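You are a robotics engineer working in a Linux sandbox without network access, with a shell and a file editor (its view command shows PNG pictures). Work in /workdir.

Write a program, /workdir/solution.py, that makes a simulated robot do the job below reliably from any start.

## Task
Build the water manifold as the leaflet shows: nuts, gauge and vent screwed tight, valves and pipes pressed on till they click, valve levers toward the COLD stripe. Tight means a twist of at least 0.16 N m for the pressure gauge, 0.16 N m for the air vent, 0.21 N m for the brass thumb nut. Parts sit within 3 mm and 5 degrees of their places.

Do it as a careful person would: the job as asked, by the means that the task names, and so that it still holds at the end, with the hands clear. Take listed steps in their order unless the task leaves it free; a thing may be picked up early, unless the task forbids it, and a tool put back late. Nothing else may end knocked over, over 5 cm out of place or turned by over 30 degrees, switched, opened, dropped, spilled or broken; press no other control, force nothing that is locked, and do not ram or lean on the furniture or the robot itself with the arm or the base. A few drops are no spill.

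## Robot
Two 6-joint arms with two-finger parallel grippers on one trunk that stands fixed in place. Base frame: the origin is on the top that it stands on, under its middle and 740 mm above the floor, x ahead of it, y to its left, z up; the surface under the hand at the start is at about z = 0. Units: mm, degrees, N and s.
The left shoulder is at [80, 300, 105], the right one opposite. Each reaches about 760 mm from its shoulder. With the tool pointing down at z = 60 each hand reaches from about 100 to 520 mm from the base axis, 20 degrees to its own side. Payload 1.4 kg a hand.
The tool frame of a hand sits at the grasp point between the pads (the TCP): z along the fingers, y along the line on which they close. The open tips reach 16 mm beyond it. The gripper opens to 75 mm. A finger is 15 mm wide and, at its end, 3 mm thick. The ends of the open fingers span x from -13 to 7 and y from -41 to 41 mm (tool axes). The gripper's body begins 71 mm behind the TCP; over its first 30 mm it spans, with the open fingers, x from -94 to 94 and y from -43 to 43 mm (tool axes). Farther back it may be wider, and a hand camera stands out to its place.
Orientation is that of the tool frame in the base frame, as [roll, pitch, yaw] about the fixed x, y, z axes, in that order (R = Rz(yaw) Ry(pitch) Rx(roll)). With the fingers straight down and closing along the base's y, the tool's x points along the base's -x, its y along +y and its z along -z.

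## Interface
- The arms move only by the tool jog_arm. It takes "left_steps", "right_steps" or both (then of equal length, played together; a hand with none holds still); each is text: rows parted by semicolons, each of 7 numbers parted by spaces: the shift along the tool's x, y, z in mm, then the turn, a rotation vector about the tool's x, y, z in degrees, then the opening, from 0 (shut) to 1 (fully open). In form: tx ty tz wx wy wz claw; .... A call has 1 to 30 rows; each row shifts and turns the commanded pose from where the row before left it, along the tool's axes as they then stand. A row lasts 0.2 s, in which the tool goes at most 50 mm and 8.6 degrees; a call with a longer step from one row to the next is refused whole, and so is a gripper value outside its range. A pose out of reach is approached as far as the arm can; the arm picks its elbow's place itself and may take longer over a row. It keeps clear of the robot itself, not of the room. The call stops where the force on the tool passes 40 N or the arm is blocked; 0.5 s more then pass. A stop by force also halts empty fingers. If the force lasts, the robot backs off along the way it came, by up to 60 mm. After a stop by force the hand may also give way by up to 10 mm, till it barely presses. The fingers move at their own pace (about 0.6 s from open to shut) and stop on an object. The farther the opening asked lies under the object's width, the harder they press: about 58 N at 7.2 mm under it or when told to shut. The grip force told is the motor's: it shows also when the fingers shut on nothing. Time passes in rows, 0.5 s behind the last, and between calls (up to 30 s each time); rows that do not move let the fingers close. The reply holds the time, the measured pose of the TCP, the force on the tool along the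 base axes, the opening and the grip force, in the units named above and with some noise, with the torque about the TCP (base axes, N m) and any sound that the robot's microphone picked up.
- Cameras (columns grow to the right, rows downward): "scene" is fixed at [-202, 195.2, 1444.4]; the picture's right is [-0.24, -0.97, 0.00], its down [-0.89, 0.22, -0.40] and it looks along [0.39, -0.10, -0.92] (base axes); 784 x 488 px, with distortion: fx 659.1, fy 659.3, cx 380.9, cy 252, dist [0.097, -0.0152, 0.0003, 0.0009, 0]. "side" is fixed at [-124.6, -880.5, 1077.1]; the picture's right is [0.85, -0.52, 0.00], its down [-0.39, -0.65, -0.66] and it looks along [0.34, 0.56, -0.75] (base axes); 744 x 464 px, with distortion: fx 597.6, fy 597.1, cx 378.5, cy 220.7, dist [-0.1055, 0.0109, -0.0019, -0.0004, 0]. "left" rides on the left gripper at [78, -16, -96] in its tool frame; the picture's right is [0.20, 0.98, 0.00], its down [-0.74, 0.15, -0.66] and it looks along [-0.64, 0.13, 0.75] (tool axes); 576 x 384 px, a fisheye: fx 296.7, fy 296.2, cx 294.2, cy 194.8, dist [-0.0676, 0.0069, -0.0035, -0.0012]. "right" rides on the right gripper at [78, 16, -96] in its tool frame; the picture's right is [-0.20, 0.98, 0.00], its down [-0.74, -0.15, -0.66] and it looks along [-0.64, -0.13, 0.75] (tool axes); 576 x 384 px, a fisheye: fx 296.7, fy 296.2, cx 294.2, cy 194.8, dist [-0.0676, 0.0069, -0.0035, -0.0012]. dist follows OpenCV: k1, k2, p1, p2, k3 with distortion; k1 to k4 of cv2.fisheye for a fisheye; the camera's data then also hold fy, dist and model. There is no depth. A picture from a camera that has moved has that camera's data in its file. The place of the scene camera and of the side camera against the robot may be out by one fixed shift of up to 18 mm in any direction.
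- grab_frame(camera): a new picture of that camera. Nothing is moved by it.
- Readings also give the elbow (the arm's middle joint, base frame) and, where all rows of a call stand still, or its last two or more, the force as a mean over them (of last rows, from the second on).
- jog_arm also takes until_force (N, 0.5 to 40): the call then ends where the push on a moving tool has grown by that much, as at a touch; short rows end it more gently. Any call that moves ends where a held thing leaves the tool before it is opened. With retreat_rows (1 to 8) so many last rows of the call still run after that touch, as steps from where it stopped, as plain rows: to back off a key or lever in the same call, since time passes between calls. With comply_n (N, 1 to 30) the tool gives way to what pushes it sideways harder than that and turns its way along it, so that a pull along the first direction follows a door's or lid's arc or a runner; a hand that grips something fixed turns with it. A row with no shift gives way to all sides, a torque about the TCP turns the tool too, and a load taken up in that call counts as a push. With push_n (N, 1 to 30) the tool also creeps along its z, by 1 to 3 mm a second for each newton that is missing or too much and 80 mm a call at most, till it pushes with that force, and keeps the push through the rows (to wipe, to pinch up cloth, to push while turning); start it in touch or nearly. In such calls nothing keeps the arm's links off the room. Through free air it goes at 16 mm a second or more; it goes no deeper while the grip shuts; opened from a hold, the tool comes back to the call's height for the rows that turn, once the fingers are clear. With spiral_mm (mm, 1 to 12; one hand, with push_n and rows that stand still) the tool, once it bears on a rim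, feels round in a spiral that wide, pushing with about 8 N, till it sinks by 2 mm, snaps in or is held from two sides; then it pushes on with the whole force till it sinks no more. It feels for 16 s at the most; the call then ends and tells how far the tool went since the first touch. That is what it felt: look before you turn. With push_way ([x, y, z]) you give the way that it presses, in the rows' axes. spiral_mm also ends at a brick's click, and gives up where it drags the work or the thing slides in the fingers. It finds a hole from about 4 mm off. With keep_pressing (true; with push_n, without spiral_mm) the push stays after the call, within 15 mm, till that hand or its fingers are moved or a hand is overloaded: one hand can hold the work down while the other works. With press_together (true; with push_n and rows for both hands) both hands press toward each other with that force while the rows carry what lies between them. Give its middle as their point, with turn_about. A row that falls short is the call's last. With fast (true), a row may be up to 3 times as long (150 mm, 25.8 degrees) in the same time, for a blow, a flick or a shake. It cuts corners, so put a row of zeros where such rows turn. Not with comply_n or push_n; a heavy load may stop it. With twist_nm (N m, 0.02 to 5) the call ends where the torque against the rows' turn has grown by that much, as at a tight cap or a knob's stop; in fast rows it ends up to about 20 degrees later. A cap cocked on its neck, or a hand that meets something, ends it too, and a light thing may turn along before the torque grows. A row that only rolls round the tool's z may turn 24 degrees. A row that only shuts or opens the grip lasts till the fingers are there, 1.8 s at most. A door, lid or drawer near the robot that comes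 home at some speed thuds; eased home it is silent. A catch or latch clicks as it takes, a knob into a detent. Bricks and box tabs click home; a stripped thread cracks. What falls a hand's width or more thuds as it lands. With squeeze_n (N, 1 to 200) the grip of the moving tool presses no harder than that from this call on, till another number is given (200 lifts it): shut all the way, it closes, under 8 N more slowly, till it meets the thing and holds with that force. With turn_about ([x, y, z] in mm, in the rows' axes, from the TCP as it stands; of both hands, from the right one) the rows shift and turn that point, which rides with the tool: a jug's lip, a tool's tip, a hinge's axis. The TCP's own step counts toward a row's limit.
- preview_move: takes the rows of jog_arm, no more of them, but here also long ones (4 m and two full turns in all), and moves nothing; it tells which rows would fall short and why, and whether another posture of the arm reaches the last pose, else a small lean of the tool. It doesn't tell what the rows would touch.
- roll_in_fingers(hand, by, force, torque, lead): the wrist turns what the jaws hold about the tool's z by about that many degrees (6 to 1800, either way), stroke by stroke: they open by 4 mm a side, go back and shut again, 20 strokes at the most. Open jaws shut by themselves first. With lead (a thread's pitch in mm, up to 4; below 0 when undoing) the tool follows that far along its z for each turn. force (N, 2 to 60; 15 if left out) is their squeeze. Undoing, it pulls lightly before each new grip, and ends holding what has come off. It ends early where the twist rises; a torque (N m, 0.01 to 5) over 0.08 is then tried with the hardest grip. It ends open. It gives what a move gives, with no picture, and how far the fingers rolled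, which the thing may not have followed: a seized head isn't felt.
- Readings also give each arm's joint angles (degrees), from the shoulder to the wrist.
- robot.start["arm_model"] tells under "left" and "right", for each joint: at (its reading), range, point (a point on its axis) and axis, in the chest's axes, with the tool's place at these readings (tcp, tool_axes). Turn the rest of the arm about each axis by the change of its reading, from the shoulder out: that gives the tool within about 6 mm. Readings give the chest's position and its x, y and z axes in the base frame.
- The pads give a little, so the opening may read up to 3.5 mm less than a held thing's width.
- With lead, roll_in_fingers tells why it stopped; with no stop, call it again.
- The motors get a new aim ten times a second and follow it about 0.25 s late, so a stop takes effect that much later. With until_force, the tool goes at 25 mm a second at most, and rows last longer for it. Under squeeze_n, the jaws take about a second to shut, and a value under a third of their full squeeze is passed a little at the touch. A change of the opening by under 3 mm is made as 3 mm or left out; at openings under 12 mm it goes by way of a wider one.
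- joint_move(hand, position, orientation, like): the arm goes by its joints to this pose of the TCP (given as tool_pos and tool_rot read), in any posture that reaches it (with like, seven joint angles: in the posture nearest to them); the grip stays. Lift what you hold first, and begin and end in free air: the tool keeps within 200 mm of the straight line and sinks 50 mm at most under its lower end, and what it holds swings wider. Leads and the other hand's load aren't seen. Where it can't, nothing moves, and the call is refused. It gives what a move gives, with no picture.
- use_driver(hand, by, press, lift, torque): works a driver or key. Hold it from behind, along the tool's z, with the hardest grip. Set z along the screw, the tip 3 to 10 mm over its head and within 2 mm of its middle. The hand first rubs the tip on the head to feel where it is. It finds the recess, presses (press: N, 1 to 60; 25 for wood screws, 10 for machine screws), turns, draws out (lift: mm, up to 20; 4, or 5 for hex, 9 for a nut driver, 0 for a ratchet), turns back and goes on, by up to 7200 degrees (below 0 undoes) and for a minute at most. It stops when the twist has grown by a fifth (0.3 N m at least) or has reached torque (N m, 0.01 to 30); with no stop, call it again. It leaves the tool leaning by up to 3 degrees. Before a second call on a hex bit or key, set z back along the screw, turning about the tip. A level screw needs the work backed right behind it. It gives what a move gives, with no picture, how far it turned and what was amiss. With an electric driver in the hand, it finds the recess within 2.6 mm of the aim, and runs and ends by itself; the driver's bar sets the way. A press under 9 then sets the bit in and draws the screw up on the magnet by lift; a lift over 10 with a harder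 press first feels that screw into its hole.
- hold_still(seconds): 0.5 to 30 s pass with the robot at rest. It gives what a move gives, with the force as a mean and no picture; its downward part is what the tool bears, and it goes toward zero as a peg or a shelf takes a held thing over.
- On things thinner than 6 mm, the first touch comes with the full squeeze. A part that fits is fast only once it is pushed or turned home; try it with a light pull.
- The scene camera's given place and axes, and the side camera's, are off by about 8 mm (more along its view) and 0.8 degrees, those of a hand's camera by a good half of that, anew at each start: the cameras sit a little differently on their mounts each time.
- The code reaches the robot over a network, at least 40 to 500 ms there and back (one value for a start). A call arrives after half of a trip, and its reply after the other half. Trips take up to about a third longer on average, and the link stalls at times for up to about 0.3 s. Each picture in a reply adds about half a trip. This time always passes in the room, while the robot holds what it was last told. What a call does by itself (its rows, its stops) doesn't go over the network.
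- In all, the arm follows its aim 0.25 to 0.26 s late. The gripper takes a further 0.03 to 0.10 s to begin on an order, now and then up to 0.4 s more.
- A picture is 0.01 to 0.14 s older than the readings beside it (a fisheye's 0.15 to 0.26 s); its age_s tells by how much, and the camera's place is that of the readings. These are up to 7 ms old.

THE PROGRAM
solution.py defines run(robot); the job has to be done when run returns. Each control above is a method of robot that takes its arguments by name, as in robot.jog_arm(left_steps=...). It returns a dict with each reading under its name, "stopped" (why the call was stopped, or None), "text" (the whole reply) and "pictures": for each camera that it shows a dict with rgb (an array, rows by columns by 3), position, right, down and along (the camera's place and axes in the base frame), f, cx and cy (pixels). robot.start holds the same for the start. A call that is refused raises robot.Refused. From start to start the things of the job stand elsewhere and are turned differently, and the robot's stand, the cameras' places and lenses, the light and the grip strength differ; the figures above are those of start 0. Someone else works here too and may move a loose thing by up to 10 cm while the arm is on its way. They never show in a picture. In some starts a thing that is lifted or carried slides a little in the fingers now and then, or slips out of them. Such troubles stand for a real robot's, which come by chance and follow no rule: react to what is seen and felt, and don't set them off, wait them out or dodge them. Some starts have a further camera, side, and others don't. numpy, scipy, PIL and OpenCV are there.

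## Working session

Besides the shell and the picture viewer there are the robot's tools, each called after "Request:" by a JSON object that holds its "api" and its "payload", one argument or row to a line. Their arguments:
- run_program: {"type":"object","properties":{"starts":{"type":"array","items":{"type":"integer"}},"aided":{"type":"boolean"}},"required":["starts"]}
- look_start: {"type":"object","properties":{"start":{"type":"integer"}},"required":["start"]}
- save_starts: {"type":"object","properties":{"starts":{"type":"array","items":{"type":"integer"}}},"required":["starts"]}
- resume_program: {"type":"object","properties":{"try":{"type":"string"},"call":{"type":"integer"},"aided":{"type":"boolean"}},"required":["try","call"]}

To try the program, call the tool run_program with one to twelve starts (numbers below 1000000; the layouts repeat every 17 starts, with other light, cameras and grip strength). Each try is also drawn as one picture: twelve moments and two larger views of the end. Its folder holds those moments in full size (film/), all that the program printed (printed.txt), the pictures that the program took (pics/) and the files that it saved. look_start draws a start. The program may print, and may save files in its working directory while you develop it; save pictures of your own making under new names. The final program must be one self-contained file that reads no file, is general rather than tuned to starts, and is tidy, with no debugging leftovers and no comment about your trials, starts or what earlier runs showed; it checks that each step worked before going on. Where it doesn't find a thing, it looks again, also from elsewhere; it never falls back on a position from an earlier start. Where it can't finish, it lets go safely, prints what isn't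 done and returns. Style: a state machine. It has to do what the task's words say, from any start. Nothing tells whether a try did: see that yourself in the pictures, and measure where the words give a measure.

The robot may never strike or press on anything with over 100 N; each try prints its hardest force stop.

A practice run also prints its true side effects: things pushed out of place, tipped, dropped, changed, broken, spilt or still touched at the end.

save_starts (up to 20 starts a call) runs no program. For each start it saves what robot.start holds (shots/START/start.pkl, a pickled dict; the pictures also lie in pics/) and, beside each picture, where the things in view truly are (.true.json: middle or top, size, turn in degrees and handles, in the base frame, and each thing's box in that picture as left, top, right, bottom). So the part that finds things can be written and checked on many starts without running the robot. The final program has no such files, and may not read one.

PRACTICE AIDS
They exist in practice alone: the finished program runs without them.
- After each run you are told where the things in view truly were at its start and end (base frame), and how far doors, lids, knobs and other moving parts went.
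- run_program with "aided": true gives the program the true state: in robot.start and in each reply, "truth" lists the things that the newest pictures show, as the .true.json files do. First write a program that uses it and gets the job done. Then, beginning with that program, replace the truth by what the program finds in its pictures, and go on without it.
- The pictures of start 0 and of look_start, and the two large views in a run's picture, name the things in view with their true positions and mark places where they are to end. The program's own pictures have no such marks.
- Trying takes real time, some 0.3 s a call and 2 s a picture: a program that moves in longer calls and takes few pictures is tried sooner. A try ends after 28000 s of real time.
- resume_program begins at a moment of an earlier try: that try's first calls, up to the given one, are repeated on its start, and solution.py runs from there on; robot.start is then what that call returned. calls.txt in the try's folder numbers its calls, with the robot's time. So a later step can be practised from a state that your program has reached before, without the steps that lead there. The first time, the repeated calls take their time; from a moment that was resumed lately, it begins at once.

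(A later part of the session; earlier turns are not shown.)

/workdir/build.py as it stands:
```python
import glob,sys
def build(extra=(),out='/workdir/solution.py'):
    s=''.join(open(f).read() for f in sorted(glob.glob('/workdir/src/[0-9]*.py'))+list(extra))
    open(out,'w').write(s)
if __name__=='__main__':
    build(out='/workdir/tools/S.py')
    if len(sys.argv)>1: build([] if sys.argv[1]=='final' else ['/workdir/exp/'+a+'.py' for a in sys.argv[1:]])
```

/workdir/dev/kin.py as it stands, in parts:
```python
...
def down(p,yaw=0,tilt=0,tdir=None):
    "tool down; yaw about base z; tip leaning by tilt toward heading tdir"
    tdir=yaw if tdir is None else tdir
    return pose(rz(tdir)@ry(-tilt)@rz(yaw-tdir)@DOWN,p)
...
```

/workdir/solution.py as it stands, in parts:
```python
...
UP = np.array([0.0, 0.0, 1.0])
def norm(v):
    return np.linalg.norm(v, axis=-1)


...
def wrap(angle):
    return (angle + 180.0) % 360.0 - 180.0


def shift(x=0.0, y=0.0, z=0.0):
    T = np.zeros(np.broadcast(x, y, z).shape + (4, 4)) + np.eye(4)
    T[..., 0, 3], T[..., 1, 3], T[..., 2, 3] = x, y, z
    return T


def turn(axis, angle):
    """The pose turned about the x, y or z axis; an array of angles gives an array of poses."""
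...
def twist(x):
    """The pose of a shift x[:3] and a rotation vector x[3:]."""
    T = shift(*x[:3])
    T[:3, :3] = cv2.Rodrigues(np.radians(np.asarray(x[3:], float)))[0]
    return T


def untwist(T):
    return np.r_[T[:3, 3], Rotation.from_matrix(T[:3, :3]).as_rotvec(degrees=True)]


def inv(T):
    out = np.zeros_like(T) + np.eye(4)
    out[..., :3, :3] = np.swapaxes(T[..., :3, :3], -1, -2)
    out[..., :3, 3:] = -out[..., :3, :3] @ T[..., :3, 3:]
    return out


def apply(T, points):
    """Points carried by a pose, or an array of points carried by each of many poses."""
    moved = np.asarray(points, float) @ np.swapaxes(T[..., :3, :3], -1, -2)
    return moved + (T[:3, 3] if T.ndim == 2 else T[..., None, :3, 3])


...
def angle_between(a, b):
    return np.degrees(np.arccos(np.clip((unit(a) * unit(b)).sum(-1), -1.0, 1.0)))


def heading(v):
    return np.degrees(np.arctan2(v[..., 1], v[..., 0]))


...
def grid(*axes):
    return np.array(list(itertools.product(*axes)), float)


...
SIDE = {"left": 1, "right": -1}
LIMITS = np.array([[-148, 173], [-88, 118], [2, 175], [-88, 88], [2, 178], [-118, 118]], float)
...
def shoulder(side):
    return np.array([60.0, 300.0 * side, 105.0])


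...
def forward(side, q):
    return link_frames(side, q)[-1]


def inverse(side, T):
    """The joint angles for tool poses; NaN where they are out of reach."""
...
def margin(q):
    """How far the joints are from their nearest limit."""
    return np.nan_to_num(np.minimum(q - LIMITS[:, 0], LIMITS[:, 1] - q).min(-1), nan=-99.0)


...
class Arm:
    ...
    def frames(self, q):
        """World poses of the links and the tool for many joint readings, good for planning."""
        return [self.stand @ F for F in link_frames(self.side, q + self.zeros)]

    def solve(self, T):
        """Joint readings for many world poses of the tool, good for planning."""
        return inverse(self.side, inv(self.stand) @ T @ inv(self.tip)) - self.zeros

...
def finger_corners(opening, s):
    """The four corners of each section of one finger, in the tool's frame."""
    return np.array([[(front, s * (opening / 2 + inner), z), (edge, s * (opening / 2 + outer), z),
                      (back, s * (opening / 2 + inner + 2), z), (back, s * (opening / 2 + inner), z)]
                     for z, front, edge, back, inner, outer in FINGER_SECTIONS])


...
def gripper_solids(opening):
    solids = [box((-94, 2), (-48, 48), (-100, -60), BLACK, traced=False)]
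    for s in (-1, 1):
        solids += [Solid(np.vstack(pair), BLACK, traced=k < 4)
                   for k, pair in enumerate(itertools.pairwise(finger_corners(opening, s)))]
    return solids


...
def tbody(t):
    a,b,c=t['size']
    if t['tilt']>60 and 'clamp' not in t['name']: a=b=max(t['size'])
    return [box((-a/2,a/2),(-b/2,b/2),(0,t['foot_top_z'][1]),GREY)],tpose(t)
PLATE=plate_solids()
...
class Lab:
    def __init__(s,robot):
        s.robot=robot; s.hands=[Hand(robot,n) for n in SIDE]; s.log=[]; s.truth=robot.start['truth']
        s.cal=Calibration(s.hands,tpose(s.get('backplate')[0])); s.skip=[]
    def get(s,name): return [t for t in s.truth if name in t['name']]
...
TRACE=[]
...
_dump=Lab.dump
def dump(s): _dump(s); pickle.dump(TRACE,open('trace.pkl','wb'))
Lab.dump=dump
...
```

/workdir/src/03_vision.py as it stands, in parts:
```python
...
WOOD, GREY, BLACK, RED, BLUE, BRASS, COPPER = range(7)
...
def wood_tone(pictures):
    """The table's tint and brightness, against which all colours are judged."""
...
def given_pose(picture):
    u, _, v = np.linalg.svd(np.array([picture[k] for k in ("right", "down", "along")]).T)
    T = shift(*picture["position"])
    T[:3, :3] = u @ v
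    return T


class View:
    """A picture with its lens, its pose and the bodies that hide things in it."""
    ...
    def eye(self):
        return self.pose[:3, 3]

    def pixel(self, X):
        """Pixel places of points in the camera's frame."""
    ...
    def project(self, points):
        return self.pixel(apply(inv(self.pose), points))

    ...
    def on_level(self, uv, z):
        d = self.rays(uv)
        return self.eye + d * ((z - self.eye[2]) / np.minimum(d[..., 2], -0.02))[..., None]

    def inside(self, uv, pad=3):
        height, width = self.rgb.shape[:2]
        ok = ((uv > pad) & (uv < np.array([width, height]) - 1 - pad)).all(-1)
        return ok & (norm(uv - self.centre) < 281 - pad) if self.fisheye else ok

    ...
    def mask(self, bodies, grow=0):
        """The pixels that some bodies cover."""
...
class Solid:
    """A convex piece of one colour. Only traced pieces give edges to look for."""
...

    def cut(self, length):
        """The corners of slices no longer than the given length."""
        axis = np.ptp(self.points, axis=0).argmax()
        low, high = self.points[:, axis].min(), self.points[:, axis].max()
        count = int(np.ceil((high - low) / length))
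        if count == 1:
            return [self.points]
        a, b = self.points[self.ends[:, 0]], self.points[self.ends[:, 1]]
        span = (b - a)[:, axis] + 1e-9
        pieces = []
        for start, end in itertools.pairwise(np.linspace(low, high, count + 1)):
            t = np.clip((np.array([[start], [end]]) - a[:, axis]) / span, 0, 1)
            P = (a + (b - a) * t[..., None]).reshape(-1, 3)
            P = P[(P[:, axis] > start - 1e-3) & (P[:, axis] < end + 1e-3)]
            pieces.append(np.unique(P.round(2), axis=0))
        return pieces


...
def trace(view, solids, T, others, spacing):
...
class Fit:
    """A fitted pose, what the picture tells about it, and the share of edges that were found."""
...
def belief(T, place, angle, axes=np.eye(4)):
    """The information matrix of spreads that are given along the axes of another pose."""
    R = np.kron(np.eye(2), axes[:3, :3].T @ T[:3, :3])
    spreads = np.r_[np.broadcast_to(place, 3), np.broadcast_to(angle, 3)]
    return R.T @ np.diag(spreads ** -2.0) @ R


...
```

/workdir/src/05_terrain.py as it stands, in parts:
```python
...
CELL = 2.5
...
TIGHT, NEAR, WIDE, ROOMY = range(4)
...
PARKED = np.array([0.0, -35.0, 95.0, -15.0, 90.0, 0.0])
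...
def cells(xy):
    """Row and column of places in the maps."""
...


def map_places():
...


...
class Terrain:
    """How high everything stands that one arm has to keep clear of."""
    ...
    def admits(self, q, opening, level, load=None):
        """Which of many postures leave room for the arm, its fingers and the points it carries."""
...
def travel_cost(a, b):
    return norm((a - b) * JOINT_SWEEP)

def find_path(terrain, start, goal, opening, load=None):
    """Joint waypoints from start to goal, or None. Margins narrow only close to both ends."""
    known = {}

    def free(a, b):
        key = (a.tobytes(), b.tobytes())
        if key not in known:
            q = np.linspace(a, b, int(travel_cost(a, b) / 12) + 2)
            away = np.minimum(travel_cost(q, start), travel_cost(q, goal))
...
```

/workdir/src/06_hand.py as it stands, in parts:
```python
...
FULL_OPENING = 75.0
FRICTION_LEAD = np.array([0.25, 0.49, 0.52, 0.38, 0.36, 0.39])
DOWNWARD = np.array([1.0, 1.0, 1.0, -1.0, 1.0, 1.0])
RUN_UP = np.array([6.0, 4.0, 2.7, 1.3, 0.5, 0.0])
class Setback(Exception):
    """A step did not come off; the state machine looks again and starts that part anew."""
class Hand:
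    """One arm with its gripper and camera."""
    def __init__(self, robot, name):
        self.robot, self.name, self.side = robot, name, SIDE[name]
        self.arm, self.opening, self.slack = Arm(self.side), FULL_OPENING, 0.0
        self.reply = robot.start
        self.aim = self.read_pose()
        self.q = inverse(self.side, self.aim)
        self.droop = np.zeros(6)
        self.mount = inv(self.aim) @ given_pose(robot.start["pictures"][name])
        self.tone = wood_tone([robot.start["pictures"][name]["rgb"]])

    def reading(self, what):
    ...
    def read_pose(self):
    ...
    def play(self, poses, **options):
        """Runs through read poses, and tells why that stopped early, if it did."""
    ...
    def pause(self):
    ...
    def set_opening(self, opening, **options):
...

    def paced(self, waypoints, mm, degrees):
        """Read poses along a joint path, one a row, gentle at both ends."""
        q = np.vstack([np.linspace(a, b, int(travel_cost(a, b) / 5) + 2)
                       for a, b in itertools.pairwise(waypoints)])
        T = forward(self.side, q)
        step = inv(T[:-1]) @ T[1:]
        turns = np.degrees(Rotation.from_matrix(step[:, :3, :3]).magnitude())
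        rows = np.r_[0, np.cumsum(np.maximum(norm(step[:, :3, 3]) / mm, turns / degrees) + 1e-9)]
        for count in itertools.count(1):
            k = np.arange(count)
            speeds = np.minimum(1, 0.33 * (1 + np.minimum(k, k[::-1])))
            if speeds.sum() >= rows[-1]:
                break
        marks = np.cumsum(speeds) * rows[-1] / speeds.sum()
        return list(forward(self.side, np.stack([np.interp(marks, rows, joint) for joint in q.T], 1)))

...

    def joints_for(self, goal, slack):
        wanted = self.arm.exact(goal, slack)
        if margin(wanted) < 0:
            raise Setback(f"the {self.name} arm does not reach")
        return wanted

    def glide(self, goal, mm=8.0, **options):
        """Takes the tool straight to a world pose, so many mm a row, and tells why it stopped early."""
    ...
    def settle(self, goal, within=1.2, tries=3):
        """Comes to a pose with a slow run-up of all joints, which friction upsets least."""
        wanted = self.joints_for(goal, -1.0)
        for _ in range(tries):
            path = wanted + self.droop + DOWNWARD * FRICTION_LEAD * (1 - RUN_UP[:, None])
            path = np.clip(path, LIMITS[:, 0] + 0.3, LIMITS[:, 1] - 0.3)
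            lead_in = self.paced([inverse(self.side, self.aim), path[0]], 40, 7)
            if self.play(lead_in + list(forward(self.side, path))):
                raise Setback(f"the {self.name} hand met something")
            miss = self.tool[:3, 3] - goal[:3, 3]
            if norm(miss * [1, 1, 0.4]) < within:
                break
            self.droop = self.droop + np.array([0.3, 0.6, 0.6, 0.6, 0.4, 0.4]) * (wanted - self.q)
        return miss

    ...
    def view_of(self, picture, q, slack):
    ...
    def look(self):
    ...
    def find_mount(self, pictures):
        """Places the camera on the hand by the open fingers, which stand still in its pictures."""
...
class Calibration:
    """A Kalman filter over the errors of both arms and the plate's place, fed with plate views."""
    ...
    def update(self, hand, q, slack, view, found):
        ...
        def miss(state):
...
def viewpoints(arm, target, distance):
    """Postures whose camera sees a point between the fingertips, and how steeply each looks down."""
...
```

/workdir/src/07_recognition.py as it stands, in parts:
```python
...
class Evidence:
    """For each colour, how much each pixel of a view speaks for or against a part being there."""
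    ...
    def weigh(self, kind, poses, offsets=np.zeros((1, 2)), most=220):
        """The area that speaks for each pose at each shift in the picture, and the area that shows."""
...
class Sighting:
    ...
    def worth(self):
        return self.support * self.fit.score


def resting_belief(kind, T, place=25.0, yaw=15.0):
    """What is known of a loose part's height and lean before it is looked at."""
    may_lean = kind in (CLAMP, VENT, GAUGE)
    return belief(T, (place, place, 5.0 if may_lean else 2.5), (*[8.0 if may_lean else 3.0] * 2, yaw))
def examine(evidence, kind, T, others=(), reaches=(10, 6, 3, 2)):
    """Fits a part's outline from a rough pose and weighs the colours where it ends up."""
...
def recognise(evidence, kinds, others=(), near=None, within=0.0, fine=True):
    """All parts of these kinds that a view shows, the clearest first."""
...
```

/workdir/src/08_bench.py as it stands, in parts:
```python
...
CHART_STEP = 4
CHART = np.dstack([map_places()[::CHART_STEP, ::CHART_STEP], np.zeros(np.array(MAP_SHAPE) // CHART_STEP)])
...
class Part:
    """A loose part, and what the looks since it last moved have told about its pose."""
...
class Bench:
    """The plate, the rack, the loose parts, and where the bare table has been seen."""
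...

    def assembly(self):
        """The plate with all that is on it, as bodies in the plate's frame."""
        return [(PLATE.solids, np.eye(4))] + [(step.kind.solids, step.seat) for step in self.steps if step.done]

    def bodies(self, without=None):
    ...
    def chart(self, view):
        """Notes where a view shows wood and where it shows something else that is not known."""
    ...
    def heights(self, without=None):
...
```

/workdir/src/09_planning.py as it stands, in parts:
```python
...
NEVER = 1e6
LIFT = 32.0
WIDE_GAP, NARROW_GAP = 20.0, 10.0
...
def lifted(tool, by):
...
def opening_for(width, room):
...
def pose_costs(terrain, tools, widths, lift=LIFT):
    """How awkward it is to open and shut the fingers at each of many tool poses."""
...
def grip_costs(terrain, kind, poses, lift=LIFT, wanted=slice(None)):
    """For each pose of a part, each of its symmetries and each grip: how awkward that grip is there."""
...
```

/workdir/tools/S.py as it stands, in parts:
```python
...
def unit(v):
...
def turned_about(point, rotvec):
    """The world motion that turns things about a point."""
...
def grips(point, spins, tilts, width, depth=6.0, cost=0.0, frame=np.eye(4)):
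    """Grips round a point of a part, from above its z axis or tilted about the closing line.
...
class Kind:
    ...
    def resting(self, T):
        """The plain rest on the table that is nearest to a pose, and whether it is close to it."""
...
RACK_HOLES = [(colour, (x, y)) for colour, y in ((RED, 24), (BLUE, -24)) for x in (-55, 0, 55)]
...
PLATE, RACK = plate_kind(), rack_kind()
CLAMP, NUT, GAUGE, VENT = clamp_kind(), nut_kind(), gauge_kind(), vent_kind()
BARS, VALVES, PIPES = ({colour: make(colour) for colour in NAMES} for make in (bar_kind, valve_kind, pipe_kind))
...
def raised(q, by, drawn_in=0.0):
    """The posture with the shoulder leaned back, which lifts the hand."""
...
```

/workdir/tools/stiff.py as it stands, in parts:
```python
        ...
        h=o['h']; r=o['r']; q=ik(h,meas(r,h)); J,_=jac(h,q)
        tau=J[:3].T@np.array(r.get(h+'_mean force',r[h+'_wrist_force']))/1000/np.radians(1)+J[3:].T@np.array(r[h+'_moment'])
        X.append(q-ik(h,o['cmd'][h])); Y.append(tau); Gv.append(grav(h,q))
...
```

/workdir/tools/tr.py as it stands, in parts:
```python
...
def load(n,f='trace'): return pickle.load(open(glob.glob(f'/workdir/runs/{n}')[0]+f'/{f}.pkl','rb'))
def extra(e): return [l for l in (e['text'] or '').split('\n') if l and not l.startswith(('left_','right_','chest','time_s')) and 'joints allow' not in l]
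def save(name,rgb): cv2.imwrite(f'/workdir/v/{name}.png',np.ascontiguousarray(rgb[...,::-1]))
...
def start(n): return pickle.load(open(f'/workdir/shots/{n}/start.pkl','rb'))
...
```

```bash
cd /workdir && python - <<'E'
p='src/06_hand.py'; s=open(p).read()
a=s.index('    def paced('); b=s.index('    def joints_for(')
s=s[:a]+'''    def paced(self, q, speeds):
        """Read poses along a close-set joint path, one a row, at speeds in mm a row."""
        T = forward(self.side, q)
        step = inv(T[:-1]) @ T[1:]
        turns = np.degrees(Rotation.from_matrix(step[:, :3, :3]).magnitude())
        along = np.r_[0, np.cumsum(np.maximum(norm(step[:, :3, 3]), 4.6 * turns) + 1e-6)]
        limits = np.broadcast_to(speeds, len(q)).astype(float)
        limits[[0, -1]] = 10.0
        speeds = np.sqrt((limits ** 2 + 36 * np.abs(along[:, None] - along)).min(1))
        rows = np.r_[0, np.cumsum(np.diff(along) / speeds[1:])]
        marks = np.linspace(0, rows[-1], int(rows[-1]) + 2)[1:]
        return list(forward(self.side, np.stack([np.interp(marks, rows, joint) for joint in q.T], 1)))

    def follow(self, waypoints, roomy):
        """Moves along a joint path, fast where the given test finds room and slowly elsewhere."""
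        way = np.sign(waypoints[-1] - next(
            (q for q in waypoints[::-1] if travel_cost(q, waypoints[-1]) > 1), waypoints[-1]))
        q = close_set([inverse(self.side, self.aim), *waypoints[1:-1],
                       waypoints[-1] + way * FRICTION_LEAD + self.droop])
        stopped = self.play(self.paced(q, np.where(roomy(q), 80.0, 24.0)), fast=True)
        if stopped:
            raise Setback(f"the {self.name} arm was stopped: {stopped}")

'''+s[b:]
s=s.replace("lead_in = self.paced([inverse(self.side, self.aim), path[0]], 40, 7)","lead_in = self.paced(close_set([inverse(self.side, self.aim), path[0]]), 30.0)")
open(p,'w').write(s)
p='src/05_terrain.py'; s=open(p).read()
s=s.replace('''def find_path(''','''def close_set(waypoints):
    return np.vstack([np.linspace(a, b, int(travel_cost(a, b) / 6) + 3)
                      for a, b in itertools.pairwise(waypoints)])


def find_path(''')
open(p,'w').write(s)
E
cat >> src/09_planning.py <<'E'


def stop_poses(bench, part, heights):
    """Poses on the bare table, well clear of everything, in which a part may be set down."""
    kind = part.kind
    free = (heights[::CHART_STEP, ::CHART_STEP] < 1) & bench.bare()
    room = cv2.distanceTransform(np.pad(free, 1).astype(np.uint8), cv2.DIST_L2, 5)[1:-1, 1:-1] * CHART_STEP * CELL
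    reach = np.minimum(*(norm(CHART[..., :2] - shoulder(side)[:2]) for side in SIDE.values()))
    merit = np.minimum(room, 110) - 0.1 * norm(CHART - bench.plate[:3, 3]) - 0.05 * norm(CHART - part.centre)
    merit[(room < 45) | (reach < 170) | (reach > 480) | (CHART[..., 0] < 90)] = -np.inf
    places = []
    while len(places) < 22 and merit.max() > -np.inf:
        places.append(CHART[np.unravel_index(merit.argmax(), merit.shape)])
        merit[norm(CHART - places[-1]) < 65] = -np.inf
    rests = [kind.rests[0] @ turn("z", yaw) for yaw in range(0, 1 if kind.round else 360, 30)]
    if kind is GAUGE and part.pose[2, 2] < -0.5:
        rests += [turn("z", yaw) @ kind.rests[1] for yaw in range(0, 360, 30)]
    poses = np.array([shift(*place) @ rest for place in places for rest in rests]).reshape(-1, 4, 4)
    return poses[(room[tuple(i // CHART_STEP for i in cells(apply(poses, kind.hull)[..., :2]))] > 28).all(1)]


class Route:
    """The cheapest chain of grips, and of stops on the table between them, from a part to its seat."""

    STOP_COST = 14.0

    def __init__(self, bench, hands, part, step):
        self.bench, self.hands, self.part, self.step = bench, hands, part, step
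        self.heights = bench.heights(without=part)
        self.terrains = {hand: Terrain(self.heights, hand.arm) for hand in hands}
        self.seat = bench.plate @ step.seat
        self.finish = {hand: self.seat_costs(hand, part.kind.grips, part.kind.widths).min(0)
                       + part.kind.grip_costs / 2 for hand in hands}
        self.onward, self.stops, self.stop_values = dict(self.finish), None, None

    def seat_costs(self, hand, holds, widths):
        tools = self.seat @ self.part.kind.symmetries[:, None] @ holds
        costs = pose_costs(self.terrains[hand], tools, widths, self.step.entry + 10)
        if self.step.joint == "screw":
            costs = np.max([np.roll(costs, k, 0) for k in range(4)], 0)
            costs += angle_between(tools[..., :3, 2], -UP) / 2
        return costs

    def add_stops(self):
        kind = self.part.kind
        self.stops = stop_poses(self.bench, self.part, self.heights)
        costs = {hand: grip_costs(self.terrains[hand], kind, self.stops).min(1) for hand in self.hands}
        for _ in range(3):
            self.stop_values = self.STOP_COST + np.min(
                [(costs[hand] + self.onward[hand]).min(1) for hand in self.hands], 0)
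            self.onward = {hand: np.minimum(self.finish[hand], (costs[hand] + self.stop_values[:, None]).min(
                0, initial=NEVER)) for hand in self.hands}

    def pick(self, hands, lift):
        """The hand, the symmetry and the grip to take the part with, or None."""
        here = {hand: grip_costs(self.terrains[hand], self.part.kind, self.part.pose[None], lift)[0]
                for hand in hands}
        while True:
            totals = np.array([here[hand] + self.onward[hand] for hand in hands])
            if self.stops is not None or totals.min() < 26:
                break
            self.add_stops()
        k, symmetry, grip = np.unravel_index(totals.argmin(), totals.shape)
        return (hands[k], symmetry, grip) if totals.min() < NEVER else None

    def put(self, hand, grasp, width):
        """The pose to take the held part to, and whether that is its seat; None if there is none."""
        symmetries = self.part.kind.symmetries
        direct = self.seat_costs(hand, inv(grasp)[None], width)[:, 0]
        if direct.min() > 22 and self.stops is None:
            self.add_stops()
        if self.stops is not None and len(self.stops):
            poses = self.stops[:, None] @ symmetries
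            costs = pose_costs(self.terrains[hand], poses @ inv(grasp), width) + self.stop_values[:, None]
            if costs.min() < min(direct.min(), NEVER):
                return poses[np.unravel_index(costs.argmin(), costs.shape)], False
        return (self.seat @ symmetries[direct.argmin()], True) if direct.min() < NEVER else None
E
cat >> src/08_bench.py <<'E'

    def bare(self):
        return self.wood > 0.6 * self.seen
E
cat > src/10_skills.py <<'E'


# ------------------------------------------------------------------- moving, looking, gripping

LOOK_NOISE = np.diag([0.8, 0.8, 0.8, 0.4, 0.4, 0.4]) ** 2


def blurred(information, noise=LOOK_NOISE):
    """Information that has been passed through a further uncertainty."""
    return information @ np.linalg.inv(np.eye(6) + noise @ information)


def merged(*estimates):
    """The pose and the information that several pairs of pose and information come to."""
    base = estimates[0][0]
    total = sum(information for _, information in estimates)
    pull = sum(information @ untwist(inv(base) @ T) for T, information in estimates)
    return base @ twist(np.linalg.solve(total + 1e-3 * np.eye(6), pull)), total


@dataclass
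class Hold:
    """A part between the fingers, with its pose in the tool's frame."""
    part: Part
    grasp: np.ndarray
    width: float


class Crew:
    """Both hands at the bench. Only one works at a time, while the other waits high up."""

    def __init__(self, robot):
        self.robot, self.bench = robot, Bench()
        self.hands = [Hand(robot, name) for name in SIDE]
        self.holds = dict.fromkeys(self.hands)
        self.calibration = None

    def terrain(self, hand):
        hold = self.holds[hand]
        return Terrain(self.bench.heights(without=hold and hold.part), hand.arm)

    def go(self, hand, q, terrain=None):
        for other in self.hands:
            if other is not hand and q is not PARKED:
                self.park(other)
        terrain, hold, opening = terrain or self.terrain(hand), self.holds[hand], round(hand.width)
        load = hold and apply(hold.grasp, hold.part.kind.hull)
        path = find_path(terrain, hand.q, q, opening, load)
        if path is None:
            raise Setback(f"the {hand.name} arm has no free way")
        hand.follow(path, lambda postures: terrain.admits(postures, opening, ROOMY, load))

    def park(self, hand):
        if np.abs(hand.q - PARKED).max() > 8:
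            self.go(hand, PARKED)

    def go_above(self, hand, tool, height):
        """Goes to just short of a pose that is to be reached with a run-up."""
        q = hand.joints_for(lifted(tool, height), -1.0) - DOWNWARD * FRICTION_LEAD * RUN_UP[0]
        self.go(hand, np.clip(q, LIMITS[:, 0] + 1.5, LIMITS[:, 1] - 1.5))

    def viewpoint(self, hand, target, distances, steepness=15.0, bearing=None, then=None):
        """A posture from which the hand's camera sees a point, or None."""
        terrain = self.terrain(hand)
        for distance in distances:
            q, steep = viewpoints(hand.arm, target, distance)
            ok = terrain.admits(q, int(FULL_OPENING), WIDE) & (margin(q) > 4) & (steep < 62)
            if ok.any():
                q, cost = q[ok], 8 * np.abs(steep[ok] - steepness) + 0.1 * travel_cost(q[ok], hand.q)
                if bearing is not None:
                    eyes = (hand.arm.frames(q)[-1] @ hand.mount)[:, :3, 3]
                    cost += 4 * np.abs(wrap(heading(target - eyes) - bearing))
                if then is not None:
                    cost += 0.25 * travel_cost(q, then)
                return q[cost.argmin()]
        return None

    def observe(self, hand, part):
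        """Looks at a loose part from here. Tells how far off it was expected, or None if it is not seen."""
        view, kind = hand.look(), part.kind
        others = self.bench.bodies(without=part)
        evidence = Evidence(view, view.mask(others, 1) & ~view.mask([part.body]))
        seen = examine(evidence, kind, part.pose, others)
        if not seen.clear:
            found = [s for s in recognise(evidence, [kind], others, part.centre, 150) if s.clear]
            if not found:
                return None
            seen = min(found, key=lambda s: norm(apply(s.fit.pose, kind.middle) - part.centre))
        before, pose = part.centre, seen.fit.pose
        estimates = [(pose, blurred(seen.fit.information) + belief(pose, 30, 15))]
        change = untwist(inv(part.pose) @ pose)
        if norm(change[:3]) < 7 and norm(change[3:]) < 14:
            estimates.append((part.pose, part.information))
        pose, part.information = merged(*estimates)
        rest, level = kind.resting(pose)
        if level:
            symmetry = kind.symmetries[np.argmax([np.trace(inv(pose) @ rest @ S) for S in kind.symmetries])]
            rest = rest @ symmetry
            pose = merged((pose, part.information), (rest, belief(rest, (1e3, 1e3, 1.5), (0.3, 0.3, 1e3))))[0]
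        part.pose = pose
        return norm(part.centre - before)

    def take(self, hand, part, grip, lift):
        """From just above a part, goes down, shuts the fingers on it and lifts it."""
        kind = part.kind
        tool = part.pose @ kind.grips[grip]
        hand.settle(lifted(tool, LIFT - 8), 1.8, 2)
        if hand.glide(tool):
            raise Setback(f"the fingers met something on their way to the {kind.name}")
        off = untwist(inv(hand.tool) @ tool) * [1, 0, 1, 0, 1, 0]
        hand.set_opening(0)
        self.holds[hand] = Hold(part, twist(off) @ inv(kind.grips[grip]), kind.widths[grip])
        if hand.glide(lifted(hand.tool, lift), 12):
            raise Setback(f"the {kind.name} does not come up")

    def feel(self, hand, view):
        """Finds the held part in a picture, and tells how well it was seen."""
        hold, tool = self.holds[hand], hand.tool
        expected, others = tool @ hold.grasp, self.bench.bodies(without=hold.part)
        grip_point = shift(*(tool[:3, 3] - expected[:3, 3]) @ expected[:3, :3])
        lever = np.eye(6)
        lever[:3, 3:] = np.radians(np.cross(np.eye(3), grip_point[:3, 3]).T)
        prior = lever.T @ belief(expected, (2.0, 0.6, 2.0), (1.5, 2.0, 1.5), tool) @ lever
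        found = fit(view, hold.part.kind.solids, expected, prior, others, (12, 7, 4, 2, 2))
        hold.grasp = inv(tool) @ found.pose
        return found

    def release(self, hand, room, lift=LIFT):
        hold = self.holds[hand]
        hold.part.pose, hold.part.information = hand.tool @ hold.grasp, np.zeros((6, 6))
        hand.set_opening(opening_for(hold.width, room))
        self.holds[hand] = None
        hand.droop = np.zeros(6)
        hand.glide(lifted(hand.tool, lift), 10)

    def sight_plate(self, view):
        """The plate's pose as this picture has it."""
        solids = [solid.placed(T) for solids, T in self.bench.assembly() for solid in solids]
        plate = self.bench.plate
        return fit(view, solids, plate, belief(plate, (3, 3, 1.5), (0.3, 0.3, 0.8)), reaches=(10, 6, 3, 2))
E
python - <<'E'
p='/workdir/src/03_vision.py'; s=open(p).read()
s=s.replace('''    def cut(self, length):''','''    def placed(self, T):
        return Solid(apply(T, self.points), self.colour, self.traced)

    def cut(self, length):''')
open(p,'w').write(s)
p='/workdir/src/07_recognition.py'; s=open(p).read()
s=s.replace('''        return self.support * self.fit.score
''','''        return self.support * self.fit.score

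    @property
    def clear(self):
        return self.share > 0.35 and self.fit.score > 0.45
''')
open(p,'w').write(s)
E
cat > exp/lab.py <<'E'


import pickle, time, os, re, traceback
np.set_printoptions(precision=2,suppress=True,linewidth=170)
LOG=[]; TRACE=[]; TRUTH=[None]
def say(*a): print(f'[{TRACE[-1]["t"] if TRACE else 0:.0f}]',*a)
def remark(r): return [l for l in (r.get('text') or '').split('\n') if l and not l.startswith(('left_','right_','chest','time_s')) and 'joints allow' not in l]
_note=Hand.note
def note(s,reply):
    _note(s,reply); TRACE.append(dict(hand=s.name,aim=s.aim,q=s.q,tool=s.tool,r={k[len(s.name)+1:]:v for k,v in reply.items() if k.startswith(s.name)},t=reply.get('time_s'),text=reply.get('text'),stopped=reply.get('stopped')))
Hand.note=note
TAG=['']
def picture(s):
    g=s.robot.grab_frame(camera=s.name); p=g['pictures'][s.name]; TRUTH[0]=g.get('truth') or TRUTH[0]
    LOG.append(dict(tag=TAG[0],hand=s.name,pic=p,q=s.q,slack=s.slack,width=s.width,truth=TRUTH[0],tool=s.tool,mount=s.mount,tone=s.tone,t=TRACE[-1]['t'] if TRACE else 0,bodies=[])); return p
Hand.picture=picture
_fit=fit
def fit(view,solids,T,*a,**k):
    f=_fit(view,solids,T,*a,**k)
    if LOG and view.rgb is LOG[-1]['pic']['rgb']: LOG[-1]['bodies'].append((next((k.name for k in KINDS if k.solids is solids),'assembly'),f.pose,f.score,f.count))
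    return f
KINDS=[PLATE,RACK,CLAMP,NUT,GAUGE,VENT,*BARS.values(),*VALVES.values(),*PIPES.values()]
def dump(): pickle.dump(LOG,open('log.pkl','wb')); pickle.dump(TRACE,open('trace.pkl','wb'))
def startno():
    m=re.search(r'start(\d+)',os.getcwd()); return int(m.group(1)) if m else int(os.environ.get('START',0))
def tpose(t,z=0): return shift(*t['centre'][:2],z)@turn('z',t['yaw'])
def from_truth(B,truth):
    for t in truth:
        n=t['name']; c=RED if 'red' in n.split() else BLUE
        if 'backplate' in n: B.plate=tpose(t)
        elif 'pipe' in n:
            B.rack=tpose(t)@shift(55,-24)
            B.loose+=[Part(PIPES[c],B.rack@shift(*p,8)) for c,p in RACK_HOLES]
        elif 'manifold bar' in n: B.loose.append(Part(BARS[c],tpose(t)@shift(-9.2)))
        elif 'clamp' in n: B.loose.append(Part(CLAMP,tpose(t,t['centre'][2]-6)))
        elif 'nut' in n: B.loose.append(Part(NUT,tpose(t)))
        elif 'gauge' in n: B.loose.append(Part(GAUGE,tpose(t)))
        elif 'vent' in n: B.loose.append(Part(VENT,tpose(t)@turn('z',90)@VENT.rests[1]))
        elif 'valve' in n: B.loose.append(Part(VALVES[c],tpose(t)@shift(-6)@turn('z',90)@VALVES[c].rests[1]))
def scene(C):
    p=C.robot.grab_frame(camera='scene')['pictures']['scene']; LOG.append(dict(tag='scene',pic=p,bodies=[])); return View(p,given_pose(p),wood_tone([p['rgb']]))
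def calibrate(C,h):
    shots=[]; B=C.bench; TAG[0]='plate'; centre=B.plate[:3,3]
    for hd in (-90,-30,30,90,150):
        q=C.viewpoint(h,centre,(260,340,450),25,heading(centre-shoulder(h.side))+hd)
        if q is None: continue
        C.go(h,q); h.pause(); shots.append((h.picture(),h.q,h.slack))
    ok=h.find_mount([x[0] for x in shots]); sc=[]
    for p,q,sl in shots:
        v=h.view_of(p,q,sl); ev=Evidence(v); T=C.calibration.plate
        poses=T@turn('z',np.arange(-8,9,2.)); offs=grid(*[np.arange(-48,49,4.)]*2); votes=ev.weigh(PLATE,poses,offs,300)[0]; i,j=np.unravel_index(votes.argmax(),votes.shape)
        T=shift(*(v.on_level(v.project(T[:3,3])+offs[j],0)-T[:3,3]))@poses[i]
        f=fit(v,PLATE.solids,T,belief(T,30,6),reaches=(25,14,8,5,3,2,2))
        sc.append(round(f.score,2) if f.score>.5 and C.calibration.update(h,q,sl,v,f) else -round(f.score,2))
    B.plate=C.calibration.plate; say(h.name,ok,sc,C.calibration.state[24:])
def begin(robot,hands=(0,1)):
    C=Crew(robot); TRUTH[0]=robot.start['truth']; from_truth(C.bench,TRUTH[0]); C.calibration=Calibration(C.hands,C.bench.plate)
    for h in C.hands: C.park(h)
    C.bench.chart(scene(C))
    for k in hands: calibrate(C,C.hands[k])
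    return C
def survey(C,h,n):
    B=C.bench; rng=np.random.default_rng(0); TAG[0]='survey'
    pts=CHART[::5,::5].reshape(-1,3); pts=pts[(pts[:,0]>0)&(norm(pts-shoulder(h.side))<760)&(pts[:,1]*h.side>-100)&(pts[:,0]<760)]
    need=np.ones(len(pts)); v=h.view_of(robot_pic(C,h),h.q,0); v.cover=[(gripper_solids(75),h.arm.tool(h.q))]; free=Evidence(v).open
    Q=rng.uniform([-110,-40,30,0,30,-115],[110,50,140,86,150,115],(4000,6))
    for k in range(n):
        ter=Terrain(np.maximum(B.heights(),130),h.arm); q=Q[ter.admits(Q,75,ROOMY)]; cam=h.arm.frames(q)[-1]@h.mount
        X=apply(inv(cam),pts); uv=v.pixel(X).round().astype(int); ins=v.inside(uv,15); vis=ins&free[uv[...,1].clip(0,383),uv[...,0].clip(0,575)]
        d=norm(X); good=vis*np.clip((cam[:,2,3][:,None]/d-.45)/.3,0,1)*np.clip((650-d)/250,0,1)
        i=(good@need-0.004*travel_cost(q,h.q)).argmax(); need*=1-.85*good[i]
        C.go(h,q[i],ter); B.chart(h.look())
def robot_pic(C,h): return C.robot.start['pictures'][h.name]
def force(h): return np.array(h.reading('wrist_force'))
def fetch(C,step,part=None):
    B=C.bench; part=part or min((p for p in B.loose if p.kind is step.kind),key=lambda p:norm(p.centre-B.plate[:3,3])); kind=part.kind
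    lift=44 if 'pipe' in kind.name else LIFT
    t0=time.process_time(); near=sorted(C.hands,key=lambda h:norm(part.centre-shoulder(h.side)))[0]
    if not getattr(part,'fresh',0):
        TAG[0]='look '+kind.name; C.go(near,C.viewpoint(near,part.centre,(190,240,300,380))); d=C.observe(near,part); say(kind.name,'look',d)
    part.pose=kind.resting(part.pose)[0]; R=Route(B,C.hands,part,step); pk=R.pick(C.hands,lift)
    if pk is None: raise Setback('no grip')
    h,s,g=pk; part.pose=part.pose@kind.symmetries[s]; part.information*=0; tool=part.pose@kind.grips[g]
    say(kind.name,h.name,'grip',g,'tilt',angle_between(tool[:3,2],-UP).round(),'cpu',round(time.process_time()-t0,1))
    q=h.arm.solve(tool[None]); room=WIDE_GAP if R.terrains[h].admits(q,opening_for(kind.widths[g],WIDE_GAP),TIGHT)[0] else NARROW_GAP
    h.opening=FULL_OPENING; C.go_above(h,tool,LIFT); TAG[0]='hover '+kind.name; d=C.observe(h,part)
    h.opening=opening_for(kind.widths[g],room); C.take(h,part,g,lift)
    g0=C.holds[h].grasp; TAG[0]='held '+kind.name; f=C.feel(h,h.look())
    say(' hover',d and round(d,1),'width',h.width,'F',force(h),'held',round(f.score,2),f.count,'grasp change',untwist(C.holds[h].grasp@inv(g0)).round(1))
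    return h,R
def park_part(C,h,pose):
    hold=C.holds[h]; tool=pose@inv(hold.grasp); C.go_above(h,tool,20); h.settle(lifted(tool,8),3,1); r=h.glide(lifted(tool,-1.5),4)
    say(' down',r,untwist(inv(pose)@h.tool@hold.grasp).round(1),'tilt',angle_between(tool[:3,2],-UP).round(),force(h)); C.release(h,WIDE_GAP+6); hold.part.pose=pose; hold.part.fresh=1
def offer(C,h,step,pose,gapz=3,off=(0,0)):
    hold=C.holds[h]; B=C.bench; seat=inv(B.plate)@pose; tool=pose@inv(hold.grasp)
    C.go_above(h,tool,step.entry+8); TAG[0]='offer '+step.kind.name; v=h.look(); g0=hold.grasp; f=C.feel(h,v); v.cover.append((step.kind.solids,f.pose)); p=C.sight_plate(v)
    pose=p.pose@shift(*off)@seat; tool=pose@inv(hold.grasp); miss=h.settle(shift(z=step.entry+gapz)@tool)
    say(' offer held',round(f.score,2),untwist(hold.grasp@inv(g0)).round(1),'plate',round(p.score,2),untwist(inv(B.plate)@p.pose).round(1),'miss',miss.round(1),'droop',h.droop,'tilt',angle_between(tool[:3,2],-UP).round())
    return pose
def where(C,h,pose): return untwist(inv(pose)@h.tool@C.holds[h].grasp).round(1)
def seated(C,h,step,room=NARROW_GAP+4):
    part=C.holds[h].part; C.release(h,room); C.bench.loose.remove(part); step.done=True; TAG[0]='after '+step.kind.name; h.look()
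    c=apply(C.bench.plate@step.seat,step.kind.middle); P=tpose([t for t in TRUTH[0] if 'backplate' in t['name']][0]); t=min((t for t in TRUTH[0] if step.kind.name.split()[-1] in t['name']),key=lambda t:norm(c-t['centre']))
    say(' truth',t['name'],apply(inv(P),t['centre']).round(1),t['yaw'],t['tilt'],t['foot_top_z'])
def bring(C,step):
    part=None
    for _ in range(4):
        h,R=fetch(C,step,part); hold=C.holds[h]; part=hold.part; put=R.put(h,hold.grasp,hold.width)
        if put is None: raise Setback('nowhere to put')
        if put[1]: return h,put[0]
        park_part(C,h,put[0])
def lay(C,step):
    h,pose=bring(C,step); pose=offer(C,h,step,pose); r=h.glide(shift(z=-2)@pose@inv(C.holds[h].grasp),5); say(' laid',r,where(C,h,pose),force(h)); seated(C,h,step)
def raw(h,rows='0 0 0 0 0 0',n=1,**k):
    r=h.robot.jog_arm(**{h.name+'_steps':'; '.join([f'{rows} {h.opening/75:.3f}']*n)},**k); h.note(r); return r
E
cat > exp/e1.py <<'E'
def hull(robot):
    C=begin(robot,(1,)); h=C.hands[1]; B=C.bench; h.opening=40
    H=B.heights(); room=cv2.distanceTransform((H<1).astype(np.uint8),cv2.DIST_L2,5)*CELL; P=map_places(); r=norm(P-shoulder(-1)[:2]); room[(r<260)|(r>400)|(P[...,0]<150)|(P[...,1]<-560)]=0
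    spot=np.r_[P[np.unravel_index(room.argmax(),room.shape)],0]; say('spot',spot,room.max())
    for ax,tilt in [('y',0),('y',30),('y',45),('y',55),('y',-30),('y',-50),('y',-62),('x',45),('x',58)]:
        R=turn('z',np.arange(0,360,10.))@turn(ax,tilt)@turn('y',180); T=shift(*spot)@shift(z=75)@R
        ter=Terrain(np.where(H>0,H+60,0).astype(np.float32),h.arm); q=h.arm.solve(T); m=np.minimum(margin(q),margin(h.arm.solve(shift(z=-70)@T)))*ter.admits(q,40,NEAR)
        if m.max()<2: say(ax,tilt,'no'); continue
        T=T[m.argmax()]; C.go(h,q[m.argmax()]); h.settle(T,2,1)
        pts=np.vstack([finger_corners(40,s).reshape(-1,3) for s in (-1,1)]); low=apply(T,pts)[:,2].min()-75
        out=[]
        for z in np.arange(69,-low-9,-3.):
            r=h.glide(shift(z=z-75)@T,3); out.append((round(h.tool[2,3],1),round(h.tool[2,3]-z,1),round(force(h)[2],1)))
            if r or out[-1][1]>4.5: break
        say(ax,tilt,'finger z',round(-low,1),[tuple(map(float,o)) for o in out[-4:]]); h.glide(T,15)
def assemble(robot,first):
    C=begin(robot); S=C.bench.steps
    for st in S[:4]: lay(C,st)
    for st in [S[i] for i in first]:
        try:
            h,pose=bring(C,st); pose=offer(C,h,st,pose); hold=C.holds[h]; down=list((-UP@h.aim[:3,:3]).round(3))
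            if st.joint=='screw':
                r=raw(h,n=8,push_n=4,push_way=down); say(' push',where(C,h,pose),force(h),remark(r))
                for k in range(3):
                    r=robot.roll_in_fingers(hand=h.name,by=720,lead=1.5,torque=st.torque*1.4); h.note(r); say(' roll',where(C,h,pose)[:3],h.width,remark(r))
                    if r['stopped'] or 'twist' in ' '.join(remark(r)): break
                h.aim=h.read_pose()
            else:
                for n in (6,15,30):
                    r=raw(h,n=8,push_n=n,push_way=down); say(' push',n,where(C,h,pose),force(h),remark(r))
                h.aim=h.read_pose()
            seated(C,h,st)
        except Setback as e:
            say('SETBACK',e)
            if any(C.holds.values()): break
    for h in C.hands: C.park(h)
def run(robot):
    n=startno()
    try:
        if n==36: hull(robot)
        elif n==0: assemble(robot,(4,5,7,6,8,14))
        elif n==1: assemble(robot,(11,17,8,7,4))
        else:
            C=begin(robot)
            for h in C.hands[::-1]: survey(C,h,6)
    except Exception: print(traceback.format_exc()[-700:])
    finally: dump()
E
python build.py lab e1 && cat > tools/fake.py <<'E'
"kinematic stand-in for the robot, to catch plain bugs before a real try"
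import pickle,numpy as np,json,sys,importlib.util,os,time
os.environ['START']=sys.argv[1]
spec=importlib.util.spec_from_file_location('sol','/workdir/solution.py'); S=importlib.util.module_from_spec(spec); sys.modules['sol']=S; spec.loader.exec_module(S)
class R:
    class Refused(Exception): pass
    def __init__(s,n):
        s.start=pickle.load(open(f'/workdir/shots/{n}/start.pkl','rb')); s.start['truth']=json.load(open(f'/workdir/shots/{n}/pics/000_scene.true.json'))['things']; s.r=dict(s.start); s.t=0; s.T={}
        for h in S.SIDE:
            T=S.shift(*s.r[h+'_tool_pos']); T[:3,:3]=S.Rotation.from_euler('xyz',s.r[h+'_tool_rot'],degrees=True).as_matrix(); s.T[h]=T
    def jog_arm(s,**k):
        for h in S.SIDE:
            if h+'_steps' in k:
                for row in k[h+'_steps'].split(';'):
                    x=np.array(row.split(),float); m=3 if k.get('fast') else 1; assert S.norm(x[:3])<=50*m and S.norm(x[3:6])<=8.6*m,x
                    s.T[h]=s.T[h]@S.twist(x[:6]); s.t+=.2
                s.r[h+'_tool_pos']=list(s.T[h][:3,3]); s.r[h+'_tool_rot']=list(S.Rotation.from_matrix(s.T[h][:3,:3]).as_euler('xyz',degrees=True)); s.r[h+'_grip_width']=max(x[6]*75,25)
        s.t+=.7; return dict(s.r,stopped=None,time_s=s.t,text='')
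    def hold_still(s,seconds): s.t+=seconds+.2; return dict(s.r,stopped=None,time_s=s.t,text='')
    def roll_in_fingers(s,**k): return dict(s.r,stopped='x',time_s=s.t,text='')
    def grab_frame(s,camera): return dict(pictures=s.start['pictures'])
if len(sys.argv)>2:
    S.fit=lambda view,solids,T,*a,**k:S.Fit(T,np.zeros((6,6)),0.,0); S.recognise=lambda *a,**k:[]
os.chdir('/tmp'); r=R(int(sys.argv[1])%17); t=time.time(); S.run(r); print('robot s',r.t,'cpu',time.time()-t)
E
python tools/fake.py 0 x | cut -c1-200
```

```text
Traceback (most recent call last):
  File "/workdir/solution.py", line 1743, in run
    elif n==0: assemble(robot,(4,5,7,6,8,14))
               ~~~~~~~~^^^^^^^^^^^^^^^^^^^^^^
  File "/workdir/solution.py", line 1719, in assemble
    C=begin(robot); S=C.bench.steps
  File "/workdir/solution.py", line 1645, in begin
    for h in C.hands: C.park(h)
                      ~~~~~~^^^
  File "/workdir/solution.py", line 1502, in park
    self.go(hand, PARKED)
    ~~~~~~~^^^^^^^^^^^^^^
  File "/workdir/solution.py", line 1497, in go
    raise Setback(f"the {hand.name} arm has no free way")
sol.Setback: the left arm has no free way

robot s 0 cpu 0.05331993103027344
```

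```bash
cd /workdir && python - <<'E'
p='src/10_skills.py'; s=open(p).read()
s=s.replace('''    def park(self, hand):''','''    def rise(self):
        """Takes both hands up and back before anything is known of the table."""
        for hand in self.hands:
            hand.follow([hand.q, raised(hand.q, 35), PARKED], lambda postures: True)

    def park(self, hand):''')
open(p,'w').write(s)
p='exp/lab.py'; s=open(p).read()
s=s.replace("    for h in C.hands: C.park(h)\n    C.bench.chart","    C.rise()\n    C.bench.chart")
open(p,'w').write(s)
E
python build.py lab e1 && python tools/fake.py 0 x | cut -c1-200
```

```text
[25] left False [-0.0, -0.0, -0.0, -0.0, -0.0] [319.  36. -92.]
[56] right False [-0.0, -0.0, -0.0, -0.0, -0.0] [319.  36. -92.]
[69] red bar look None
[69] red bar left grip 4 tilt 10.0 cpu 0.1
[83]  hover None width 25.0 F [ 0.   0.  -0.4] held 0.0 0 grasp change [ 0. -0.  0.  0.  0.  0.]
r,where(C,h,pose),force(h)); seated(C,h,step)
                               ~~~~~^^^^^^^^^^^^^^^
  File "/workdir/solution.py", line 1688, in offer
    C.go_above(h,tool,step.entry+8); TAG[0]='offer '+step.kind.name; v=h.look(); g0=hold.grasp; f=C.feel(h,v); v.cover.append((step.kind.solids,f.pose)); p=C.sight_plate(v)
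    ~~~~~~~~~~^^^^^^^^^^^^^^^^^^^^^
  File "/workdir/solution.py", line 1512, in go_above
    self.go(hand, np.clip(q, LIMITS[:, 0] + 1.5, LIMITS[:, 1] - 1.5))
    ~~~~~~~^^^^^^^^^^^^^^^^^^^^^^^^^^^^^^^^^^^^^^^^^^^^^^^^^^^^^^^^^^
  File "/workdir/solution.py", line 1497, in go
    raise Setback(f"the {hand.name} arm has no free way")
sol.Setback: the left arm has no free way

robot s 82.9000000000005 cpu 1.5788757801055908
```

```bash
cd /workdir && python - <<'E'
p='src/05_terrain.py'; s=open(p).read()
a=s.index('def find_path(')
s=s[:a]+'''def ways_up(side, q):
    """Postures above a given one: straight up where the arm can, else leaning out or drawn back."""
    tool = forward(side, q)
    across = np.cross(UP, unit((tool[:3, 3] - shoulder(side)) * [1, 1, 0]))
    found = [q]
    for height in (25, 50, 85, 130, 190):
        options = inverse(side, np.array([shift(z=height) @ turned_about(tool[:3, 3], -lean * across) @ tool
                                          for lean in (0, 5, 10, 18, 30)]))
        found += list(options[margin(options) > 2][:1])
    return found + [raised(q, *lift) for lift in ((8, 0), (18, 0), (32, 0), (48, 0), (12, 20), (25, 35))]


def find_path(terrain, start, goal, opening, load=None):
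    """Joint waypoints from start to goal, or None. Margins narrow only close to both ends."""
    for zones in (((70, 1e9, WIDE), (35, 70, NEAR), (12, 35, TIGHT)),
                  ((170, 1e9, WIDE), (80, 170, NEAR), (25, 80, TIGHT))):
        path = search_path(terrain, start, goal, opening, load, zones)
        if path is not None:
            return path
    return None


def search_path(terrain, start, goal, opening, load, zones):
    known = {}

    def free(a, b):
        key = (a.tobytes(), b.tobytes())
        if key not in known:
            q = np.linspace(a, b, int(travel_cost(a, b) / 12) + 2)
            away = np.minimum(travel_cost(q, start), travel_cost(q, goal))
            known[key] = all(terrain.admits(q[(away > low) & (away <= high)], opening, level, load).all()
                             for low, high, level in zones)
        return known[key]

    def cost(path):
        return sum(travel_cost(a, b) for a, b in itertools.pairwise(path))

    exits = [q for q in ways_up(terrain.arm.side, start) if free(start, q)]
    entries = [q for q in ways_up(terrain.arm.side, goal) if free(q, goal)]
    for path in sorted(([start, a, b, goal] for a in exits for b in entries), key=cost):
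        if free(path[1], path[2]):
            return path
    chance = np.random.default_rng(len(known))
    stops = np.clip(raised((start + goal) / 2, 25) + chance.normal(0, 1, (400, 6)) * [30, 25, 30, 30, 30, 60],
                    LIMITS[:, 0] + 3, LIMITS[:, 1] - 3)
    stops = stops[terrain.admits(stops, opening, WIDE, load)]
    for stop in sorted(stops, key=lambda q: cost([start, q, goal]))[:60]:
        before = next((a for a in exits if free(a, stop)), None)
        after = None if before is None else next((b for b in entries if free(stop, b)), None)
        if after is not None:
            return [start, before, stop, after, goal]
    return None
'''
open(p,'w').write(s)
E
python build.py lab e1 && python tools/fake.py 0 x | cut -c1-170 | grep -v "hover\|truth\|look"
```

```text
[24] left False [-0.0, -0.0, -0.0, -0.0, -0.0] [319.  36. -92.]
[56] right False [-0.0, -0.0, -0.0, -0.0, -0.0] [319.  36. -92.]
[68] red bar left grip 4 tilt 10.0 cpu 0.1
r,where(C,h,pose),force(h)); seated(C,h,step)
                               ~~~~~^^^^^^^^^^^^^^^
  File "/workdir/solution.py", line 1707, in offer
    ~~~~~~~~~~^^^^^^^^^^^^^^^^^^^^^
  File "/workdir/solution.py", line 1531, in go_above
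    self.go(hand, np.clip(q, LIMITS[:, 0] + 1.5, LIMITS[:, 1] - 1.5))
    ~~~~~~~^^^^^^^^^^^^^^^^^^^^^^^^^^^^^^^^^^^^^^^^^^^^^^^^^^^^^^^^^^
  File "/workdir/solution.py", line 1516, in go
    raise Setback(f"the {hand.name} arm has no free way")
sol.Setback: the left arm has no free way

robot s 82.10000000000049 cpu 1.822815179824829
```

```bash
cd /workdir && cat > /tmp/dbg.py <<'E'
import sys,re
src=open('/workdir/tools/fake.py').read().replace("os.chdir('/tmp')","""
_fp=S.find_path
def fp(ter,a,b,o,load=None):
    p=_fp(ter,a,b,o,load)
    if p is None:
        for q in (a,b):
            W=np.array(S.ways_up(ter.arm.side,q)); print(q,[ter.admits(W,o,l,load).astype(int).tolist() for l in (0,1,2)], ter.admits(W,o,2).astype(int)); print(ter.arm.frames(W)[-1][:,:3,3].round().tolist())
        import cv2; cv2.imwrite('/workdir/v/a.png',np.clip(ter.maps[0]*2,0,255)[::-1,::-1])
    return p
S.find_path=fp
os.chdir('/tmp')""")
exec(src)
E
python /tmp/dbg.py 0 x | head -12 | cut -c1-400
```

```text
[24] left False [-0.0, -0.0, -0.0, -0.0, -0.0] [319.  36. -92.]
[56] right False [-0.0, -0.0, -0.0, -0.0, -0.0] [319.  36. -92.]
[68] red bar look None
[68] red bar left grip 4 tilt 10.0 cpu 0.1
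[82]  hover None width 25.0 F [ 0.   0.  -0.4] held 0.0 0 grasp change [ 0. -0.  0. -0.  0. -0.]
[  2.09   4.68 114.79  49.43  90.86   2.68] [[0, 0, 0, 0, 0, 0, 0, 0, 0, 1, 0, 0], [0, 0, 0, 0, 0, 0, 0, 0, 0, 1, 0, 0], [0, 0, 0, 0, 0, 0, 0, 0, 0, 1, 0, 0]] [1 1 1 1 1 1 1 1 1 1 1 0]
[[347.0, 291.0, 56.0], [347.0, 291.0, 81.0], [347.0, 291.0, 106.0], [347.0, 291.0, 141.0], [347.0, 291.0, 186.0], [348.0, 291.0, 245.0], [351.0, 291.0, 93.0], [349.0, 291.0, 140.0], [333.0, 291.0, 204.0], [296.0, 292.0, 270.0], [264.0, 294.0, 84.0], [218.0, 295.0, 75.0]]
[ 42.45  26.25  77.02  65.8   80.25 -50.36] [[1, 1, 1, 1, 1, 1, 1, 1, 1, 0, 1, 0], [1, 1, 1, 1, 1, 1, 1, 1, 1, 0, 1, 0], [1, 1, 1, 1, 1, 1, 1, 1, 1, 0, 1, 0]] [1 1 1 1 1 1 1 1 1 0 1 0]
[[365.0, 31.0, 99.0], [365.0, 31.0, 124.0], [365.0, 30.0, 149.0], [365.0, 30.0, 183.0], [365.0, 30.0, 228.0], [365.0, 29.0, 288.0], [363.0, 32.0, 152.0], [352.0, 41.0, 218.0], [323.0, 67.0, 304.0], [273.0, 112.0, 388.0], [292.0, 97.0, 186.0], [227.0, 155.0, 218.0]]
r,where(C,h,pose),force(h)); seated(C,h,step)
                               ~~~~~^^^^^^^^^^^^^^^
  File "/workdir/solution.py", line 1707, in offer[ WARN:0@2.144] global loadsave.cpp:1063 imwrite_ Unsupported depth image for selected encoder is fallbacked to CV_8U.
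```

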